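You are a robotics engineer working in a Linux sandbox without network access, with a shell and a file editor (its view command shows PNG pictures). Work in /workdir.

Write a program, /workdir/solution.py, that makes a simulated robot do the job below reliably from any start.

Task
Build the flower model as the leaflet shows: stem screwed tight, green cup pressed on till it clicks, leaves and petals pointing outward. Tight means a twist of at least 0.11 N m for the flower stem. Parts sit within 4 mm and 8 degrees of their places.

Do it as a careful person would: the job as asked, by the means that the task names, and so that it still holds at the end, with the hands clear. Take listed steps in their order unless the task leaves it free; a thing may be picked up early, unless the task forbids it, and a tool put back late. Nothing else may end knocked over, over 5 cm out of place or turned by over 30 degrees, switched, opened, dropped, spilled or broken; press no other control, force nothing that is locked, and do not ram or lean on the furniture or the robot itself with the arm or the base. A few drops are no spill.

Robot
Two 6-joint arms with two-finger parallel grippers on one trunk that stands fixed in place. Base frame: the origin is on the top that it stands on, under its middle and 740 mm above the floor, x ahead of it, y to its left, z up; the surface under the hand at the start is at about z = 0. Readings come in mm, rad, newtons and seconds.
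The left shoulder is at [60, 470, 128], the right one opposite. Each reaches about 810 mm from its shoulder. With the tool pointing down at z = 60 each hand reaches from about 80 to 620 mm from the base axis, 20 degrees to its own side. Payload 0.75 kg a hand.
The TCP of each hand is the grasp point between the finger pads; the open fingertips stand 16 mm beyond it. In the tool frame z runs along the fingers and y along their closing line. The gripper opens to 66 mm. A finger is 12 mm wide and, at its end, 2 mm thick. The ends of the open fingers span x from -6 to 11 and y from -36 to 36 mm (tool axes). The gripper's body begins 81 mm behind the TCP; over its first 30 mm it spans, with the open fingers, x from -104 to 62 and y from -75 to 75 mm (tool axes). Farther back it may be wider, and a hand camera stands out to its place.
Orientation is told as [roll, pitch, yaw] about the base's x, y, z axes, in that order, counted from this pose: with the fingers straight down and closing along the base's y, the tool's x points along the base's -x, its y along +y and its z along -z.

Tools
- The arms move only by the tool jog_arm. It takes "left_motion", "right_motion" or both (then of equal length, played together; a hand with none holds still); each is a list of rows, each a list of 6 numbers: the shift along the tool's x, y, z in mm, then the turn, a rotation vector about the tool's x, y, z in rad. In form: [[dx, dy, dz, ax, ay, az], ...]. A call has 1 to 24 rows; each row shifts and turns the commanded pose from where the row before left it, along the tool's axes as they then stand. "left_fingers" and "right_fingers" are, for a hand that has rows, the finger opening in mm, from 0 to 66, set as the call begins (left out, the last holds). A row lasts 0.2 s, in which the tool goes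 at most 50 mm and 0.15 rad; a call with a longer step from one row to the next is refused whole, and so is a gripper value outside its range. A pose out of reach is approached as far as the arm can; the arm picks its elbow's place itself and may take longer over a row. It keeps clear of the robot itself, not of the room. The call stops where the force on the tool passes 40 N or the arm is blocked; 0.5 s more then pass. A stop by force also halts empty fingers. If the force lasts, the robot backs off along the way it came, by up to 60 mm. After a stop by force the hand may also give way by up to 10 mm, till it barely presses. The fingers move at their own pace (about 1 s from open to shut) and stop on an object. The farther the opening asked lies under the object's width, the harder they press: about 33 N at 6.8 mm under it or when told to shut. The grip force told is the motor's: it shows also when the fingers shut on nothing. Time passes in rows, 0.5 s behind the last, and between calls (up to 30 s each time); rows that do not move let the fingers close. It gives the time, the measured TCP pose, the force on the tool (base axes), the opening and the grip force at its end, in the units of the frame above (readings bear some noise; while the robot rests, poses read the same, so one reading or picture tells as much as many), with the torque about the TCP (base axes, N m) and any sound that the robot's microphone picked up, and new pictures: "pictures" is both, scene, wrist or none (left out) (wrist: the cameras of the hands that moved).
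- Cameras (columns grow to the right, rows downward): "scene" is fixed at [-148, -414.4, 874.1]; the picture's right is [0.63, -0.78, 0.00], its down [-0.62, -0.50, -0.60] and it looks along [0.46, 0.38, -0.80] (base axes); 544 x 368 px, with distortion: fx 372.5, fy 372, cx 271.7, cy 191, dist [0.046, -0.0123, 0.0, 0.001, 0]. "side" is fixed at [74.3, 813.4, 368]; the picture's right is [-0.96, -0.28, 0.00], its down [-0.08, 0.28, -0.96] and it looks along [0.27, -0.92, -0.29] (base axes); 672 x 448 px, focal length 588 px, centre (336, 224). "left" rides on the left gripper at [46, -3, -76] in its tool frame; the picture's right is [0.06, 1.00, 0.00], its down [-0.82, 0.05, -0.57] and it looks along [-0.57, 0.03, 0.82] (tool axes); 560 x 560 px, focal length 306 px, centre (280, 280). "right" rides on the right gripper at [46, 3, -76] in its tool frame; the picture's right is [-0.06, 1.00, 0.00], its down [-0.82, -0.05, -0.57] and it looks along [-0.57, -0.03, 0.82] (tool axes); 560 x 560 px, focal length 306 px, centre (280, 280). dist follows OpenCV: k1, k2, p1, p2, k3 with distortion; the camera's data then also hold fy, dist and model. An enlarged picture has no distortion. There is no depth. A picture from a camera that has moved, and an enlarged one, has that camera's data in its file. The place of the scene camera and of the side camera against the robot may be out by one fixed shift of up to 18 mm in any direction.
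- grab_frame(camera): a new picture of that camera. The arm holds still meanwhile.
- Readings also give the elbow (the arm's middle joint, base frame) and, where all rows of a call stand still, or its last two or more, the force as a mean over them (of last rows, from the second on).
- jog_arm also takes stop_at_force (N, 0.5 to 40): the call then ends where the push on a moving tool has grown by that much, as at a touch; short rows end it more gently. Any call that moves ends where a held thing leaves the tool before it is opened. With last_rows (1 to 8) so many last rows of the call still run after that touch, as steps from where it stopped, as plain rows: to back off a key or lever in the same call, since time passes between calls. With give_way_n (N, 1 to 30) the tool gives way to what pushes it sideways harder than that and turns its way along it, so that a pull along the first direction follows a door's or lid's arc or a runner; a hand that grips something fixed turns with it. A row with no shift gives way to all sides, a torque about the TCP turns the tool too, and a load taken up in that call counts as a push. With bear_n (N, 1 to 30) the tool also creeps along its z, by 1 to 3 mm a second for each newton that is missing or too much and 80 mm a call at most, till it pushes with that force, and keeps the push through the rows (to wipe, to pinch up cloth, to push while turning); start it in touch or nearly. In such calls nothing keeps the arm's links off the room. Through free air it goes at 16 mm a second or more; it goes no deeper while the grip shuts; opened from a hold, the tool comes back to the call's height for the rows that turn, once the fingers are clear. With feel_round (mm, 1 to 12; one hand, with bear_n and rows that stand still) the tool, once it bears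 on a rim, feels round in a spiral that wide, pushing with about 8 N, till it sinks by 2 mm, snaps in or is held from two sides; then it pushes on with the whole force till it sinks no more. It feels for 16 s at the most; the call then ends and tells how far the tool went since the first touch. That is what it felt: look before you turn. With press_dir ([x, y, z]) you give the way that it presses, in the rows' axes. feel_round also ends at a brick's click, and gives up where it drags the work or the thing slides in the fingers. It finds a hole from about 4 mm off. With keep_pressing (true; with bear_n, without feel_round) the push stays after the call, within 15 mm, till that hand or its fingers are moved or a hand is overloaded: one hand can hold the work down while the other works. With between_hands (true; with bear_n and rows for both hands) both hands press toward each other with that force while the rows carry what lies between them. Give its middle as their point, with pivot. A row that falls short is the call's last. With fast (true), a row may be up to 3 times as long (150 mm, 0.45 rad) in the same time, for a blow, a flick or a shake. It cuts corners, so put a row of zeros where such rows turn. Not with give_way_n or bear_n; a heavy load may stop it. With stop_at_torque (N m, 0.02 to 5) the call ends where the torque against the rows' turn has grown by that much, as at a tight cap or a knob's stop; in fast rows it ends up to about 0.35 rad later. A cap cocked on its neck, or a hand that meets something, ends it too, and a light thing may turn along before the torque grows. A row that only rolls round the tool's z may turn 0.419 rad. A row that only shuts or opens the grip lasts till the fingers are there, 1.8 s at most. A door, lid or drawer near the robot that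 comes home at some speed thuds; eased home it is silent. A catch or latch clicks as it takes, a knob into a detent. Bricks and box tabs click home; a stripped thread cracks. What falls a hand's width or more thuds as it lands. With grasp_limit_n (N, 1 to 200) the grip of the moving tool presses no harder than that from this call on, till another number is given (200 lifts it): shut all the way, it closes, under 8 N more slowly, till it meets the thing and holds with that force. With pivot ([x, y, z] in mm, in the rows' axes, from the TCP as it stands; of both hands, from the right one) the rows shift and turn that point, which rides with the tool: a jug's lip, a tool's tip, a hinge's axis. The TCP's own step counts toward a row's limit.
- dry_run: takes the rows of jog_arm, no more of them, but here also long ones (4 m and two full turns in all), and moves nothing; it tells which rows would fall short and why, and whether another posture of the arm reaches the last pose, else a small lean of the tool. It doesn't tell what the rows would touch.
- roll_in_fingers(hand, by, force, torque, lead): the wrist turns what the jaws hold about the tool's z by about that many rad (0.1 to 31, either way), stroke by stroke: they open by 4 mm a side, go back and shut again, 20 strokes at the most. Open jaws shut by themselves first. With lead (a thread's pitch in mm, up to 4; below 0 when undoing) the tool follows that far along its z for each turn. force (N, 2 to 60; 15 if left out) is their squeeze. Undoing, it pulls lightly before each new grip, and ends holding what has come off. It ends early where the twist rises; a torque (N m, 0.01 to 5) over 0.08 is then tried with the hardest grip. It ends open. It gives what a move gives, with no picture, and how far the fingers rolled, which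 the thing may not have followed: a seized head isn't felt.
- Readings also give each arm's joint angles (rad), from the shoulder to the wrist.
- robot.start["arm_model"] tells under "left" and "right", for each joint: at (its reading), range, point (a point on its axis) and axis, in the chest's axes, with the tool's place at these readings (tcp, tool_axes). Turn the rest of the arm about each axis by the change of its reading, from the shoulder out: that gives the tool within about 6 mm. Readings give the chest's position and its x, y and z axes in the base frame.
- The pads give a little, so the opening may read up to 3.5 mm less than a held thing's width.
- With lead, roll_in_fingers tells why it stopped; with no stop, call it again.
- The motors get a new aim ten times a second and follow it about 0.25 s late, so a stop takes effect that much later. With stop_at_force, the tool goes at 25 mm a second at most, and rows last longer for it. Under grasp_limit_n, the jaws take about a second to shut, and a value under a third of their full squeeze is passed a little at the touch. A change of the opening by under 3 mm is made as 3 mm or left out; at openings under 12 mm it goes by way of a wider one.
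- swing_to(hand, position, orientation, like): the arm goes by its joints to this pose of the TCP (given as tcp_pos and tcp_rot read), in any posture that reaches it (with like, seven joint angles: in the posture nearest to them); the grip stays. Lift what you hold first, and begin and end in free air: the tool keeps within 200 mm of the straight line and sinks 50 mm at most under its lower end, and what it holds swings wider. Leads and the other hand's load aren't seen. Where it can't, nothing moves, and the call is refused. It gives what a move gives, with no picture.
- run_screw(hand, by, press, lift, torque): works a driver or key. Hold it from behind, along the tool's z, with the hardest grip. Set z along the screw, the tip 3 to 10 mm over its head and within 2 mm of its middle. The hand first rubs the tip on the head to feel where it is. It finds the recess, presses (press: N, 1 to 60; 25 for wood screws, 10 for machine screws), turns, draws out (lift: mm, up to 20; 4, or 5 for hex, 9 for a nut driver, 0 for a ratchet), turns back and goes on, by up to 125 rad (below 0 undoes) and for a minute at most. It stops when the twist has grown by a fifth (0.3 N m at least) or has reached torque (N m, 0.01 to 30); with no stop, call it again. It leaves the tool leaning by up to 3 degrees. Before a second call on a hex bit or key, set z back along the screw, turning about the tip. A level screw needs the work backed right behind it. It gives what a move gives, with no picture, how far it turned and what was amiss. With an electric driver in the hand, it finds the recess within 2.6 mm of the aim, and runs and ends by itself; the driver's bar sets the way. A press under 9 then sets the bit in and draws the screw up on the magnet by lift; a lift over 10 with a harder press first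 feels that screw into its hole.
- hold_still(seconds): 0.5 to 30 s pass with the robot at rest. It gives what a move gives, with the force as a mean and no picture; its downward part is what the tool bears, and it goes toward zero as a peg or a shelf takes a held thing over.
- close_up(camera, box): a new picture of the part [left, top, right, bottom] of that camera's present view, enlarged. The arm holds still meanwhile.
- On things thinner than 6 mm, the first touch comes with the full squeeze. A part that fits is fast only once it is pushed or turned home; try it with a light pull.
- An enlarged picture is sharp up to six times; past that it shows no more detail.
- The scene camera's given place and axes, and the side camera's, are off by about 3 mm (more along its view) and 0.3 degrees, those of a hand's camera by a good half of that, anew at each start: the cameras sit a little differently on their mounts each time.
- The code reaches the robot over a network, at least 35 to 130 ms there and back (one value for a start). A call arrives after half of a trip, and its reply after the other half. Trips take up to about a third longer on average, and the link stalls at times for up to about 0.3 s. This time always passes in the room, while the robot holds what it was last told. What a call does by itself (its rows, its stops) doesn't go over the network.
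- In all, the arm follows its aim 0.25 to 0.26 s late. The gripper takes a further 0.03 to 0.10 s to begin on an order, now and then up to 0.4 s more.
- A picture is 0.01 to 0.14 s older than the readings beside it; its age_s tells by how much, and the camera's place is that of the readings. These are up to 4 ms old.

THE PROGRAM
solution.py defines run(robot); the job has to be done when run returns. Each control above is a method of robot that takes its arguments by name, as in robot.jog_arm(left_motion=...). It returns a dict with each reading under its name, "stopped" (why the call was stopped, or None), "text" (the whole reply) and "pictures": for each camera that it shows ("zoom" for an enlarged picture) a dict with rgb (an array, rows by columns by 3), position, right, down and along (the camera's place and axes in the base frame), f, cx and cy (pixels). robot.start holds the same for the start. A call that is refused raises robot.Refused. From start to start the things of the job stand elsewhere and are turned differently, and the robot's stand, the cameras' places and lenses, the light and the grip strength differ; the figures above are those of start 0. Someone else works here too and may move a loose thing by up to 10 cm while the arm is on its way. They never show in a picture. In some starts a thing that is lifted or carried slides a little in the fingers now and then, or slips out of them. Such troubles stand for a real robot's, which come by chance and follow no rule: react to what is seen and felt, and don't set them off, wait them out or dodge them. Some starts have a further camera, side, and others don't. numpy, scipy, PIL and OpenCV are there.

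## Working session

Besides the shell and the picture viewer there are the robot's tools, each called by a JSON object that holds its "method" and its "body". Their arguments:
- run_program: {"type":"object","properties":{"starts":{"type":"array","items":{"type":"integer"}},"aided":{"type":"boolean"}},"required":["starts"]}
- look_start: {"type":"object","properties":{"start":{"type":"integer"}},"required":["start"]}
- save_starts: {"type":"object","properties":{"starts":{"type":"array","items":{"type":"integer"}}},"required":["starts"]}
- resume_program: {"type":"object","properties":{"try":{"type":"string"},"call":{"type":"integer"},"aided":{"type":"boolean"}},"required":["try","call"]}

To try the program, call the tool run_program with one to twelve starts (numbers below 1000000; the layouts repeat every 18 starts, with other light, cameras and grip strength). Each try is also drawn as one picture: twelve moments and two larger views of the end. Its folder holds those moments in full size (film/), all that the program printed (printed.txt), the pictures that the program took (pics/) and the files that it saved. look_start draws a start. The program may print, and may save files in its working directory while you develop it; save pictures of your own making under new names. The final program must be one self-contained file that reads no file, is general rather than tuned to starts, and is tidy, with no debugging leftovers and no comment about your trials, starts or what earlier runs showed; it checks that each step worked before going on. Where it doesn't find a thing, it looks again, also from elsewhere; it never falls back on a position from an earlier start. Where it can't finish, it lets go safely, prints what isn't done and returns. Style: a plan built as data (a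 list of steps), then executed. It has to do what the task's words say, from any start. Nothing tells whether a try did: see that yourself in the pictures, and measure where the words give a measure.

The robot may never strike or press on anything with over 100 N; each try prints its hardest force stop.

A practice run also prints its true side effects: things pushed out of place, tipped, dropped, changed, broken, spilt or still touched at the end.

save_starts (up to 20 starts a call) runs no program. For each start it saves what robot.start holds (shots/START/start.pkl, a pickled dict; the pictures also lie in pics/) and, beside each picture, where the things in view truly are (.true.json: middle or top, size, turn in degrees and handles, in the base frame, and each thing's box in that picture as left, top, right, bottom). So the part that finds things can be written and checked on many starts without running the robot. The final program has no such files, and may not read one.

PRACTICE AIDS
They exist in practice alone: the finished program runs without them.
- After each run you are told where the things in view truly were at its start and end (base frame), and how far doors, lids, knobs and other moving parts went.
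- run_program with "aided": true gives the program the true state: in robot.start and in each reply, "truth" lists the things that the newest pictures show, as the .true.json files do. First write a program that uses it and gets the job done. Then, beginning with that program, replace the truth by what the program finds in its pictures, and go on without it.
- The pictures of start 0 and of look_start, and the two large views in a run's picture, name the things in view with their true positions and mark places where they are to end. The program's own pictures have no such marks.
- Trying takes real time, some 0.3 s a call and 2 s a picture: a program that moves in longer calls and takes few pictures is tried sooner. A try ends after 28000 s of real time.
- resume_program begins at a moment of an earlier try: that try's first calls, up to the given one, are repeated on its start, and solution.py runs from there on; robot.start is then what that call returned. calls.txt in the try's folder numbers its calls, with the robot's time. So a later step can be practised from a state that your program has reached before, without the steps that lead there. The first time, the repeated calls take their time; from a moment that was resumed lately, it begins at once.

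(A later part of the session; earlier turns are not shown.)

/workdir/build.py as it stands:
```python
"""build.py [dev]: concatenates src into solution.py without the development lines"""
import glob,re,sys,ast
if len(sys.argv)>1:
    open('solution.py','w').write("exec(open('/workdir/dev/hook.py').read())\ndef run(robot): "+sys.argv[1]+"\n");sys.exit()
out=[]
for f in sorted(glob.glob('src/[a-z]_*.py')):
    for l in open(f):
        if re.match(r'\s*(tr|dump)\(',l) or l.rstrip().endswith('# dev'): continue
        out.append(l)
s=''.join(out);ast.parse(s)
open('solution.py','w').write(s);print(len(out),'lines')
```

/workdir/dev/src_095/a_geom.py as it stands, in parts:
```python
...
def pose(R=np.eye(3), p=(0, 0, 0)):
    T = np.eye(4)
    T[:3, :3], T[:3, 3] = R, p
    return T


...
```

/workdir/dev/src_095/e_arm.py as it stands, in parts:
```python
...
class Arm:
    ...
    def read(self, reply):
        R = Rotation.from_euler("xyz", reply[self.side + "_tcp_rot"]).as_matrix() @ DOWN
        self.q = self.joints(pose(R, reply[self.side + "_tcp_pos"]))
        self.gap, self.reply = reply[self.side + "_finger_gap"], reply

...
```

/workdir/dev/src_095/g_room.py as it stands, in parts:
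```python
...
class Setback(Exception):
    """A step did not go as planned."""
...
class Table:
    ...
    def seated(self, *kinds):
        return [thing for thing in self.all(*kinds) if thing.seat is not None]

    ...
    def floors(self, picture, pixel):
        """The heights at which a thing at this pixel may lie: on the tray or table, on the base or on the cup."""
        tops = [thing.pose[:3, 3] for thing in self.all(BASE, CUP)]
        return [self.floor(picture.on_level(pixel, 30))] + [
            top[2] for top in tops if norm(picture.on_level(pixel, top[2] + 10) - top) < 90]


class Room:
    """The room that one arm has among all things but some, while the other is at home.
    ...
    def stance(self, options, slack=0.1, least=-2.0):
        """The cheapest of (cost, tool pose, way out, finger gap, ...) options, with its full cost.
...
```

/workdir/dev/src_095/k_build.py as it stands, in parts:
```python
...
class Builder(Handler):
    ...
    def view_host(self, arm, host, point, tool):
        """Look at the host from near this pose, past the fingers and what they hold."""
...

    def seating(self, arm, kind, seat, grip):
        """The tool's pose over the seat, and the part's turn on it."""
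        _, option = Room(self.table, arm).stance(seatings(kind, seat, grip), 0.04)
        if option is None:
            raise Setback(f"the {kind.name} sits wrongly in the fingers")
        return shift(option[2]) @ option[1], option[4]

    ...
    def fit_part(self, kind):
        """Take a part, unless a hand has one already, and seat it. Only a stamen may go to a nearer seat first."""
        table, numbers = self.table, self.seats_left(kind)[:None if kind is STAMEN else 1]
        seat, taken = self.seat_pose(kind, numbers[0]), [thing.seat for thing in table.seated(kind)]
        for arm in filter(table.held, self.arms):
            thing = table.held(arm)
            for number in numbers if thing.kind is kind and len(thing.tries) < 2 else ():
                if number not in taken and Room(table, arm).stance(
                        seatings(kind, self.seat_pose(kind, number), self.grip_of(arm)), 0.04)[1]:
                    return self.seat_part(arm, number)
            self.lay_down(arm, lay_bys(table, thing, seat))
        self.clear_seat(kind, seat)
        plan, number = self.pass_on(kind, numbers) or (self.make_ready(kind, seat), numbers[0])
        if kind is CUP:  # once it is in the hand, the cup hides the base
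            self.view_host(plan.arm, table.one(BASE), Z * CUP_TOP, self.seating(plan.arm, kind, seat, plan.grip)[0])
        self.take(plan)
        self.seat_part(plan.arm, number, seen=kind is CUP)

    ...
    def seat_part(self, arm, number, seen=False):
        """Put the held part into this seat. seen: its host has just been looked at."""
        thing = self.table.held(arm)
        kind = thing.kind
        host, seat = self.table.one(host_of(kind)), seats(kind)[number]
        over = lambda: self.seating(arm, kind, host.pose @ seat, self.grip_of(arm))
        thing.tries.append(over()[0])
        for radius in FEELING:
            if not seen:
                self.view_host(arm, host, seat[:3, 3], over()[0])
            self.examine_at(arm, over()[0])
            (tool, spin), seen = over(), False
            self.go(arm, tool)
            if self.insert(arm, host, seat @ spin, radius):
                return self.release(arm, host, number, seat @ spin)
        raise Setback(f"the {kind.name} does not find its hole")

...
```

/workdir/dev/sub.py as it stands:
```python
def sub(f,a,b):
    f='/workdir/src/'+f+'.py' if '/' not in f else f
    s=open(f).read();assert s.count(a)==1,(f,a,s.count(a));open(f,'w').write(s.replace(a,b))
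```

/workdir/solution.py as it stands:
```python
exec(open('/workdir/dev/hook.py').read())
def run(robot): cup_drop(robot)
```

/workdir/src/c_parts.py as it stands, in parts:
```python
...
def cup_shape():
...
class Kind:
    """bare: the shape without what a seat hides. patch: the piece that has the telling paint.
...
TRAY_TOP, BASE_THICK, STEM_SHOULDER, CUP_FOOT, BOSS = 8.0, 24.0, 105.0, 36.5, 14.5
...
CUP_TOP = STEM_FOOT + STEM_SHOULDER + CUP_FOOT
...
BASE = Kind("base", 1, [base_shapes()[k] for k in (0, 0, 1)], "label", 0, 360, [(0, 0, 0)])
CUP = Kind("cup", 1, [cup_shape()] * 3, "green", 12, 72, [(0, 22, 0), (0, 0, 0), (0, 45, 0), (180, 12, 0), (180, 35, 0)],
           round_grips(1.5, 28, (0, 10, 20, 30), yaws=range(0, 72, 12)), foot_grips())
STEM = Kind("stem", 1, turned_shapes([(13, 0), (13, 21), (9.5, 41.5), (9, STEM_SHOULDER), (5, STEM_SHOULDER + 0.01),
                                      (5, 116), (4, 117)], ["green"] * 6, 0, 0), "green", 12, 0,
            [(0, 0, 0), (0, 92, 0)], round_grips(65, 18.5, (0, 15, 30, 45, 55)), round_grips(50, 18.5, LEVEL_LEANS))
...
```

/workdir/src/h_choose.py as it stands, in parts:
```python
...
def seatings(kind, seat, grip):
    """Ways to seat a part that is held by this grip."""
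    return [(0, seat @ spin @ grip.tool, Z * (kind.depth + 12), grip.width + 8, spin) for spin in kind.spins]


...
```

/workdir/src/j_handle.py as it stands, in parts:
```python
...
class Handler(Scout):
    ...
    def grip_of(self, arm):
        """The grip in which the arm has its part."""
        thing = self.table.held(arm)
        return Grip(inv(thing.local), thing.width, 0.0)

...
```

```bash
cd /workdir && sed -n 112,160p src/c_parts.py; cat > /tmp/e1.py <<'E'
exec(open('dev/sub.py').read())
sub('k_build','''    def seating(self, arm, kind, seat, grip):
        """The tool's pose over the seat, and the part's turn on it."""
        _, option = Room(self.table, arm).stance(seatings(kind, seat, grip), 0.04)
''','''    def seating(self, arm, thing, seat, grip):
        """The tool's pose over the seat, and the part's turn on it."""
        _, option = Room(self.table, arm, thing).stance(seatings(thing.kind, seat, grip), 0.04)
''')
sub('k_build','''            raise Setback(f"the {kind.name} sits wrongly in the fingers")''','''            raise Setback(f"the {thing.kind.name} sits wrongly in the fingers")''')
sub('k_build','''            self.view_host(plan.arm, table.one(BASE), Z * CUP_TOP, self.seating(plan.arm, kind, seat, plan.grip)[0])
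''','''            tool, _ = self.seating(plan.arm, plan.thing, seat, plan.grip)
            self.view_host(plan.arm, table.one(BASE), Z * CUP_TOP, tool)
''')
sub('k_build','self.seating(arm, kind, host.pose @ seat, self.grip_of(arm))','self.seating(arm, thing, host.pose @ seat, self.grip_of(arm))')
sub('g_room','''on the tray or table, on the base or on the cup."""
        tops = [thing.pose[:3, 3] for thing in self.all(BASE, CUP)]
''','''on the tray or table, the base, the stem or the cup."""
        tops = [thing.pose[:3, 3] for thing in self.all(BASE, CUP)]
        tops += [put(stem.pose, Z * (STEM_SHOULDER + 4)) for stem in self.seated(STEM) if not self.one(CUP)]
''')
E
python3 /tmp/e1.py; grep -n "self.seating(" src/*.py; tail -5 runs/100_start79/printed.txt; grep -n "DROPPED\|STATE" runs/100_start79/trace.txt
```

```text
Grip = namedtuple("Grip", "tool width cost")
TIPS, PADS, EDGE = np.array([[3.5, 0, 16], [3.5, 0, 11], [7.5, 0, 16]])  # points of the fingers, in the tool's frame
TRAY_HALF = np.array([149.5, 375])
TRAY_TOP, BASE_THICK, STEM_SHOULDER, CUP_FOOT, BOSS = 8.0, 24.0, 105.0, 36.5, 14.5
STEM_FOOT, BLOCK_WIDTH, SOFT = 0.3, 18.0, 0.75
LEVEL_LEANS = (70, 85, 100, -70, -85, -100)
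CUP_TOP = STEM_FOOT + STEM_SHOULDER + CUP_FOOT
LEAF_SEATS = [turn(Z, a * DEG) @ shift(40, 0, 0) for a in (70, -70)]
PETAL_SEATS = [turn(Z, 72 * k * DEG) @ shift(51, 0, 0) for k in range(5)]
STAMEN_SEATS = [turn(Z, (72 * k + 36) * DEG) @ shift(34, 0, 0) for k in range(5)]
RIM_SPOTS = [put(T, 19 * Z) for T in PETAL_SEATS] + [put(T, 28 * X) for T in STAMEN_SEATS]  # blocks and corners

TRAY = Kind("tray", 1, [tray_shape()] * 3, "felt", 0, 360, ())
HOLDERS = np.vstack([TRAY.cloud[TRAY.cloud[:, 2] > 1], [-41, -201, 6], [61, -166, 6]])  # with the tray's two pegs
SHEET = Shape(moved(turn(Y, -60 * DEG) @ shift(153, 0, 0), decal(oblong(153, 212, 0), "paper")))
BOARD = Kind("leaflet", 1, [SHEET] * 3, "paper", 0, 360, ())
BASE = Kind("base", 1, [base_shapes()[k] for k in (0, 0, 1)], "label", 0, 360, [(0, 0, 0)])
CUP = Kind("cup", 1, [cup_shape()] * 3, "green", 12, 72, [(0, 22, 0), (0, 0, 0), (0, 45, 0), (180, 12, 0), (180, 35, 0)],
           round_grips(1.5, 28, (0, 10, 20, 30), yaws=range(0, 72, 12)), foot_grips())
STEM = Kind("stem", 1, turned_shapes([(13, 0), (13, 21), (9.5, 41.5), (9, STEM_SHOULDER), (5, STEM_SHOULDER + 0.01),
                                      (5, 116), (4, 117)], ["green"] * 6, 0, 0), "green", 12, 0,
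            [(0, 0, 0), (0, 92, 0)], round_grips(65, 18.5, (0, 15, 30, 45, 55)), round_grips(50, 18.5, LEVEL_LEANS))
LEAF = Kind("leaf", 2, bladed_shapes(
    [(5.5, 13.3, 8.1), (12.5, 18.1, 10.2), (19.6, 22.6, 13.9), (27.6, 27.4, 18.2), (36.4, 32.3, 21.3),
     (45.1, 36.9, 22.0), (54.0, 41.1, 20.9), (62.9, 44.8, 18.5), (71.6, 48.2, 14.9), (80.5, 51.1, 10.0),
     (87.6, 53.1, 5.0), (93.7, 54.7, 0.5)], "green", "green"), "green", 14, 360,
    [(0, 3, 1), (0, 35, 0), (45, 30, 0), (-45, 30, 0), (180, -24, 0), (84, -15, 0), (-84, -15, 0)],
    blade_grips((20, 25), (4, 9, 14, 20, 25)), blade_grips(range(-75, 26, 15), range(-75, 26, 15)) + awkward_grips())
PETAL = Kind("petal", 5, bladed_shapes(
    [(5.5, 12.9, 7.9), (13.5, 16.5, 10.5), (21.7, 20.0, 15.0), (29.7, 23.1, 20.2), (37.7, 25.9, 24.9),
     (45.8, 28.6, 28.7), (53.8, 31.0, 30.8), (62.0, 33.1, 30.8), (68.3, 34.5, 28.9), (74.0, 35.7, 25.6),
     (78.8, 36.6, 20.9), (82.8, 37.3, 14.6), (85.3, 37.6, 7.7), (86.1, 37.7, 2.1)], "magenta", "pink"), "pink", 14, 360,
    [(0, 3, 1), (0, 26, 0), (40, 22, 0), (-40, 22, 0), (180, -18, 0), (84, -20, 0), (-84, -20, 0)],
    blade_grips(range(-40, 21, 10), range(-40, 21, 10)),
    blade_grips(range(-70, 21, 15), range(-70, 21, 15)) + awkward_grips())
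PISTIL = Kind("pistil", 1, turned_shapes(
    [(4, -14), (5, -13), (5, 0), (8, 0.01), (12.2, 5.3), (13, 15), (9, 24), (4, 30), (4, 48.7), (8, 52.7), (8, 61.8),
     (5.4, 64)], ["lime"] * 11, 3, 0), "lime", 14, 0, [(0, 0, 0), (0, 96, 0)],
    round_grips(7, 26, (0, 15, 30, 40, 50, 58, -15, -30, -40, -50)),
    round_grips(12, 26, LEVEL_LEANS) + round_grips(57, 16, LEVEL_LEANS, 5))
STAMEN = Kind("stamen", 5, turned_shapes(
    [(2, -14), (3, -13), (3, 0), (5.2, 0.01), (5.2, 2.9), (2.8, 2.91), (2.8, 36), (6.4, 38.5), (6.8, 45), (6.45, 52.2),
     (3, 56)], ["cream"] * 6 + ["yellow"] * 4, 3, 6), "yellow", 14, 0, [(0, 0, 1), (0, 89, 0)],
    round_grips(40, 13.6, (0, 10, 20, 30, 40, 50, -45)) + round_grips(45, 13.6, (5, 15, 45, 52, 58, -40, -52), 1)
    + round_grips(40, 13.6, (-15, -30), 3),  # in these two, the camera sees it end on
    round_grips(45, 13.6, LEVEL_LEANS) + round_grips(14, 5.6, LEVEL_LEANS, 5))
STALK = Shape(*(moved(T, (shape.points, shape.faces, shape.paint))
                for T, shape in ((np.eye(4), BASE.shape), (shift(0, 0, STEM_FOOT), STEM.shape))))
src/k_build.py:90:            tool, _ = self.seating(plan.arm, plan.thing, seat, plan.grip)
src/k_build.py:116:        over = lambda: self.seating(arm, thing, host.pose @ seat, self.grip_of(arm))
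set the cup on the stem: the right arm was stopped: the held thing left the tool
set the cup on the stem: no cup is to be seen
set the cup on the stem: no cup is to be seen
set the cup on the stem: no cup is to be seen
Not done: set the cup on the stem; press the cup till it clicks
43:80 STATE find the base and the parts
66:113 STATE stand the stem on the base
125:235 STATE screw the stem tight
151:267 STATE put in leaf 1
181:304 STATE put in leaf 2
189:325 DROPPED cup [269. -23. 202.]
191:325 STATE setback
209:460 STATE setback
215:520 STATE setback
221:597 STATE setback
222:599 STATE take the hands clear
```

```bash
cd /workdir && python3 build.py "go_on(robot,'100_start%d'%startno(),{28:350,79:325}[startno()],'set the cup',2,6)" && cat solution.py; sed -n 348,352p runs/100_start28/calls.txt; sed -n 323,327p runs/100_start79/calls.txt
```

```text
exec(open('/workdir/dev/hook.py').read())
def run(robot): go_on(robot,'100_start%d'%startno(),{28:350,79:325}[startno()],'set the cup',2,6)
348 526.6 s close_up
349 529.1 s jog_arm
350 529.2 s close_up
351 532.9 s jog_arm
352 533.0 s grab_frame
323 469.9 s jog_arm
324 470.9 s jog_arm
325 472.2 s jog_arm
326 473.4 s jog_arm
327 474.5 s jog_arm
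```

{"method": "resume_program", "body": {"try": "100_start28", "call": 350}}

```text
start 28: the program ran to its end; ended at 574 s after 49 calls; force stops 0; side effects: none; picture: runs/101_start28/film.png
truly, at the start (base frame, mm): flower model base middle [363.0, 15.0, 26.0], turned -19.0 degrees; model petal middle [107.0, 178.0, 4.0], turned -91.0 degrees; model petal middle [345.0, 284.0, 35.0], turned -90.0 degrees; model petal middle [497.0, 357.0, 4.0], turned 118.0 degrees; model petal middle [300.0, 164.0, 35.0], turned -90.0 degrees; model petal middle [390.0, 164.0, 35.0], turned -90.0 degrees; model leaf middle [460.0, -340.0, 41.0], turned -90.0 degrees; model leaf middle [395.0, -340.0, 41.0], turned -90.0 degrees; model stamen middle [253.0, -195.0, 44.0], turned -90.0 degrees; model stamen middle [253.0, -237.0, 44.0], turned -90.0 degrees; model stamen middle [253.0, -279.0, 44.0], turned -90.0 degrees; model stamen middle [253.0, -321.0, 44.0], turned -90.0 degrees; model stamen middle [253.0, -363.0, 44.0], turned -90.0 degrees; model pistil middle [101.0, -333.0, 11.0], turned -88.0 degrees; flower stem middle [305.0, -230.0, 67.0], turned -90.0 degrees; sepal cup middle [400.0, -195.0, 34.0], turned -90.0 degrees
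truly, at the end (base frame, mm): flower model base middle [362.0, 14.0, 26.0], turned -21.0 degrees; model petal middle [107.0, 178.0, 4.0], turned -91.0 degrees; model petal middle [345.0, 284.0, 35.0], turned -90.0 degrees; model petal middle [497.0, 357.0, 4.0], turned 118.0 degrees; model petal middle [300.0, 164.0, 35.0], turned -90.0 degrees; model petal middle [390.0, 164.0, 35.0], turned -90.0 degrees; model leaf middle [276.0, 16.0, 50.0], turned 179.0 degrees; model leaf middle [426.0, -42.0, 50.0], turned -41.0 degrees; model stamen middle [253.0, -195.0, 44.0], turned -90.0 degrees; model stamen middle [253.0, -237.0, 44.0], turned -90.0 degrees; model stamen middle [253.0, -279.0, 44.0], turned -90.0 degrees; model stamen middle [253.0, -321.0, 44.0], turned -90.0 degrees; model stamen middle [253.0, -363.0, 44.0], turned -90.0 degrees; model pistil middle [101.0, -333.0, 11.0], turned -88.0 degrees; flower stem middle [362.0, 14.0, 91.0], turned -87.0 degrees; sepal cup middle [368.0, 10.0, 163.0], turned 51.0 degrees
```

{"method": "resume_program", "body": {"try": "100_start79", "call": 325}}

```text
start 79: the program ran to its end; ended at 535 s after 65 calls; force stops 0; side effects: none; picture: runs/102_start79/film.png
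truly, at the start (base frame, mm): flower model base middle [271.0, -22.0, 26.0], turned -19.0 degrees; model petal middle [194.0, 219.0, 8.0], turned -5.0 degrees; model petal middle [345.0, 284.0, 35.0], turned -90.0 degrees; model petal middle [496.0, 319.0, 5.0], turned 106.0 degrees; model petal middle [300.0, 164.0, 35.0], turned -90.0 degrees; model petal middle [390.0, 164.0, 35.0], turned -90.0 degrees; model leaf middle [460.0, -340.0, 41.0], turned -90.0 degrees; model leaf middle [395.0, -340.0, 41.0], turned -90.0 degrees; model stamen middle [253.0, -195.0, 44.0], turned -90.0 degrees; model stamen middle [253.0, -237.0, 44.0], turned -90.0 degrees; model stamen middle [253.0, -279.0, 44.0], turned -90.0 degrees; model stamen middle [253.0, -321.0, 44.0], turned -90.0 degrees; model stamen middle [253.0, -363.0, 44.0], turned -90.0 degrees; model pistil middle [220.0, -485.0, 11.0], turned -174.0 degrees; flower stem middle [305.0, -230.0, 67.0], turned -90.0 degrees; sepal cup middle [400.0, -195.0, 34.0], turned -90.0 degrees
truly, at the end (base frame, mm): flower model base middle [271.0, -22.0, 26.0], turned -20.0 degrees; model petal middle [194.0, 219.0, 8.0], turned -5.0 degrees; model petal middle [345.0, 284.0, 35.0], turned -90.0 degrees; model petal middle [496.0, 320.0, 5.0], turned 105.0 degrees; model petal middle [300.0, 164.0, 35.0], turned -90.0 degrees; model petal middle [390.0, 164.0, 35.0], turned -90.0 degrees; model leaf middle [185.0, -23.0, 50.0], turned -180.0 degrees; model leaf middle [336.0, -78.0, 50.0], turned -40.0 degrees; model stamen middle [253.0, -195.0, 44.0], turned -90.0 degrees; model stamen middle [253.0, -237.0, 44.0], turned -90.0 degrees; model stamen middle [253.0, -279.0, 44.0], turned -90.0 degrees; model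 stamen middle [253.0, -321.0, 44.0], turned -90.0 degrees; model stamen middle [253.0, -363.0, 44.0], turned -90.0 degrees; model pistil middle [220.0, -485.0, 11.0], turned -174.0 degrees; flower stem middle [271.0, -22.0, 91.0], turned -73.0 degrees; sepal cup middle [264.0, -22.0, 163.0], turned -92.0 degrees
set the cup on the stem: the cup has slipped out
```

```bash
cd /workdir && for r in 101_start28 102_start79; do echo == $r; grep -v "bear" runs/$r/trace.txt | cut -c1-170; done
```

```text
== 101_start28
350 view 4.32 [-112.   -1.   -0.]
352  fit spot stalk 0.75 190 [359.5  16.2  33.3] tilt 0.2 d [ 0.4 -0.9  0.7] [-0.3  0.2 -0. ]
355  fit spot cup 0.93 277 [356.9  17.8 179.5] tilt 3.8 d [-1.1 -0.7 -1.4] [-0.  -0.1  0.1]
358  fit spot cup 0.96 260 [356.7  17.6 179.6] tilt 3.8 d [ 0.1 -0.2  0.1] [ 0. -0.  0.]
362 TAKE cup left cost 0.3 lean 24 off [ 4.6  0.2 19.1] gap 25.3
364  fit in_fingers cup 0.89 229 [357.   17.3 179.5] tilt 3.0 d [ 0.1  0.  -0.3] [-0.5  0.1 -0.2]
364 EXAMINED 0 0.89 229 [ 0.1  0.  -0.3 -0.5  0.1 -0.2] True
366  fit in_fingers cup 0.88 231 [357.7  16.4 201.9] tilt 1.5 d [ 0.2  0.  -0. ] [ 0.2 -1.2 -0.3]
366 EXAMINED 0 0.88 231 [ 0.2  0.  -0.   0.2 -1.2 -0.3] True
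370 over 1.2 [ 0.6 -1.1 13.7]
371    lower [-0.1  0.3 10.9] [6.6, -11.3, 2.6] 25.3
378    height True slid 0.3 4.4
382  fit spot cup 0.99 270 [358.7  16.2 178.9] tilt 0.6 d [-0.1  0.   4.2] [-0.1 -0.6 -0.1]
382 SEATED cup [-0.1  0.   4.2 -0.1 -0.6 -0.1]
382 STATE set the cup on the stem
384  fit spot cup 0.98 271 [359.1  16.1 179. ] tilt 0.8 d [0.2 0.4 0.1] [-0.1 -0.2 -0. ]
386  fit spot cup 0.97 271 [358.7  16.1 179.2] tilt 0.5 d [-0.1 -0.4  0.2] [0.1 0.3 0. ]
399  fit spot cup 0.98 274 [358.7  15.7 173.2] tilt 0.3 d [ 0.2 -0.2 -1.5] [ 0.  -0.2  0.1]
399 STATE press the cup till it clicks
== 102_start79
325 view 5.79 [-71.  70.  -2.]
327  fit spot stalk 0.18 53 [275.5 -23.3  30.7] tilt 1.0 d [ 0.7 -0.5 -1.9] [ 1.2 -0.1  2.4]
327 view 5.99 [ 107. -176.    4.]
330  fit spot stalk 0.88 111 [275.7 -24.5  31.6] tilt 0.4 d [ 1.7  0.1 -1. ] [ 0.2 -0.5  0.1]
331 SETBACK the cup has slipped out
331 STATE setback
335  fit spot petal 0.00 263 [307.1 203.   22.7] tilt 2.6 d [0. 0. 0.] [0. 0. 0.]
336  fit spot petal 0.00 284 [397.1 202.1  22.2] tilt 2.6 d [0. 0. 0.] [0. 0. 0.]
337  fit spot cup 0.98 170 [274.9 -22.6 181.8] tilt 3.3 d [ 0.4 -0.6  0.1] [-0.1  0.1 -0.2]
337 view 4.07 [-18. -47.   0.]
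339  fit spot stalk 0.72 127 [276.6 -22.8  32.7] tilt 0.6 d [-1.1  0.8  0.5] [ 0.   0.7 -0.2]
342  fit spot petal 0.99 181 [396.7 200.7  22.8] tilt 3.0 d [ 1.4 -1.3 -0.6] [ 0.2  0.3 -0.2]
343  fit spot petal 1.00 97 [306.6 201.9  23.2] tilt 2.8 d [ 2.9 -2.5  0.9] [-1.   0.3  1. ]
344  fit spot cup 0.95 282 [273.7 -23.7 180.7] tilt 3.1 d [-1.4  0.8 -1.1] [ 0.1 -0.   0.1]
347  fit spot cup 0.96 262 [274.5 -23.  181.6] tilt 3.2 d [ 1.  -0.5  1. ] [-0.1 -0.1  0.1]
353 TAKE cup right cost 0.1 lean 10 off [ 3.4 -0.1 17.4] gap 25.6
355  fit in_fingers cup 0.46 230 [276.3 -22.2 185.2] tilt 2.8 d [-0.4 -0.1 -0.1] [0.1 0.3 0.8]
355  fit in_fingers cup 0.95 238 [275.7 -23.5 185.3] tilt 2.6 d [-1.8  0.  -0.1] [ 0.3 -0.6  2.3]
355 EXAMINED 0 0.95 238 [-1.8  0.  -0.1  0.3 -0.6  2.3] True
357  fit in_fingers cup 0.96 238 [282.3 -25.5 194. ] tilt 0.4 d [-0. -0.  0.] [ 0. -0.  0.]
357 EXAMINED 0 0.96 238 [-0. -0.  0.  0. -0.  0.] True
361 over 1.2 [ 0.2 -0.5 15.9]
362    lower [ 0.4  1.4 10.7] [6.9, 12.9, 3.5] 25.6
368    height True slid 0.1 5.3
372  fit spot cup 0.95 282 [276.5 -23.4 179.2] tilt 0.5 d [-0.3  0.4  5.2] [-0.   0.4  0.2]
372 SEATED cup [-0.3  0.4  5.2 -0.   0.4  0.2]
372 STATE set the cup on the stem
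374  fit spot cup 0.97 268 [276.5 -23.5 179.1] tilt 0.4 d [-0.1  0.  -0.1] [-0.  -0.1 -0. ]
376  fit spot cup 0.96 262 [276.3 -23.5 179.1] tilt 0.4 d [-0.   0.1  0. ] [-0. -0. -0.]
390  fit spot cup 0.97 270 [276.4 -23.7 173.9] tilt 0.4 d [-0.6  0.4 -0.1] [ 0.  -0.3  0.1]
390 STATE press the cup till it clicks
```

```bash
cd /workdir && python3 build.py && awk 'length>120{print FILENAME": "FNR}' solution.py; grep -n "tr(\|dump(\|open(\|# dev\|pickle\|truth" solution.py; python3 -m pyflakes solution.py 2>&1 | head; md5sum solution.py
```

```text
2272 lines
solution.py: 343
720:        reply = getattr(self.robot, control)(**arguments)
722:        self.clicked |= any(sound in str(reply.get("heard")) for sound in ("snap", "click"))
python3.13: No module named pyflakes
2a70ead46222126170861e006188fc11  solution.py
```

```bash
cd /workdir && sed -n 340,346p solution.py; cat > /tmp/e2.py <<'E'
exec(open('dev/sub.py').read())
sub('c_parts','''CUP = Kind("cup", 1, [cup_shape()] * 3, "green", 12, 72, [(0, 22, 0), (0, 0, 0), (0, 45, 0), (180, 12, 0), (180, 35, 0)],
''','''CUP = Kind("cup", 1, [cup_shape()] * 3, "green", 12, 72,
           [(0, 22, 0), (0, 0, 0), (0, 45, 0), (180, 12, 0), (180, 35, 0)],
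''')
E
python3 /tmp/e2.py; python3 build.py; awk 'length>120{print FILENAME": "FNR}' solution.py; md5sum solution.py; cp solution.py dev/solution_103.py; rm -rf dev/src_103; cp -r src dev/src_103; sed -n 1,40p solution.py
```

```text
SHEET = Shape(moved(turn(Y, -60 * DEG) @ shift(153, 0, 0), decal(oblong(153, 212, 0), "paper")))
BOARD = Kind("leaflet", 1, [SHEET] * 3, "paper", 0, 360, ())
BASE = Kind("base", 1, [base_shapes()[k] for k in (0, 0, 1)], "label", 0, 360, [(0, 0, 0)])
CUP = Kind("cup", 1, [cup_shape()] * 3, "green", 12, 72, [(0, 22, 0), (0, 0, 0), (0, 45, 0), (180, 12, 0), (180, 35, 0)],
           round_grips(1.5, 28, (0, 10, 20, 30), yaws=range(0, 72, 12)), foot_grips())
STEM = Kind("stem", 1, turned_shapes([(13, 0), (13, 21), (9.5, 41.5), (9, STEM_SHOULDER), (5, STEM_SHOULDER + 0.01),
                                      (5, 116), (4, 117)], ["green"] * 6, 0, 0), "green", 12, 0,
2273 lines
c8dd439a58d86123a910fc73f5fd47df  solution.py
import heapq
import math
from collections import namedtuple
from functools import lru_cache
from itertools import chain, dropwhile

import cv2
import numpy as np
from scipy.spatial import ConvexHull, cKDTree
from scipy.spatial.transform import Rotation

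# ----------------------------------------------------------------------------
# Geometry. Poses are 4 x 4 matrices, lengths are mm, angles are rad.
# ----------------------------------------------------------------------------
DEG = math.pi / 180
X, Y, Z = np.eye(3)
DOWN = np.diag([-1.0, 1.0, -1.0])


def rot(vector):
    return cv2.Rodrigues(np.asarray(vector, float))[0]


def rotvec(R):
    return Rotation.from_matrix(R[:3, :3]).as_rotvec()


def pose(R=np.eye(3), p=(0, 0, 0)):
    T = np.eye(4)
    T[:3, :3], T[:3, 3] = R, p
    return T


def shift(*p):
    return pose(p=np.ravel(p))


def turn(axis, angle):
    return pose(rot(np.asarray(axis) * angle))
```

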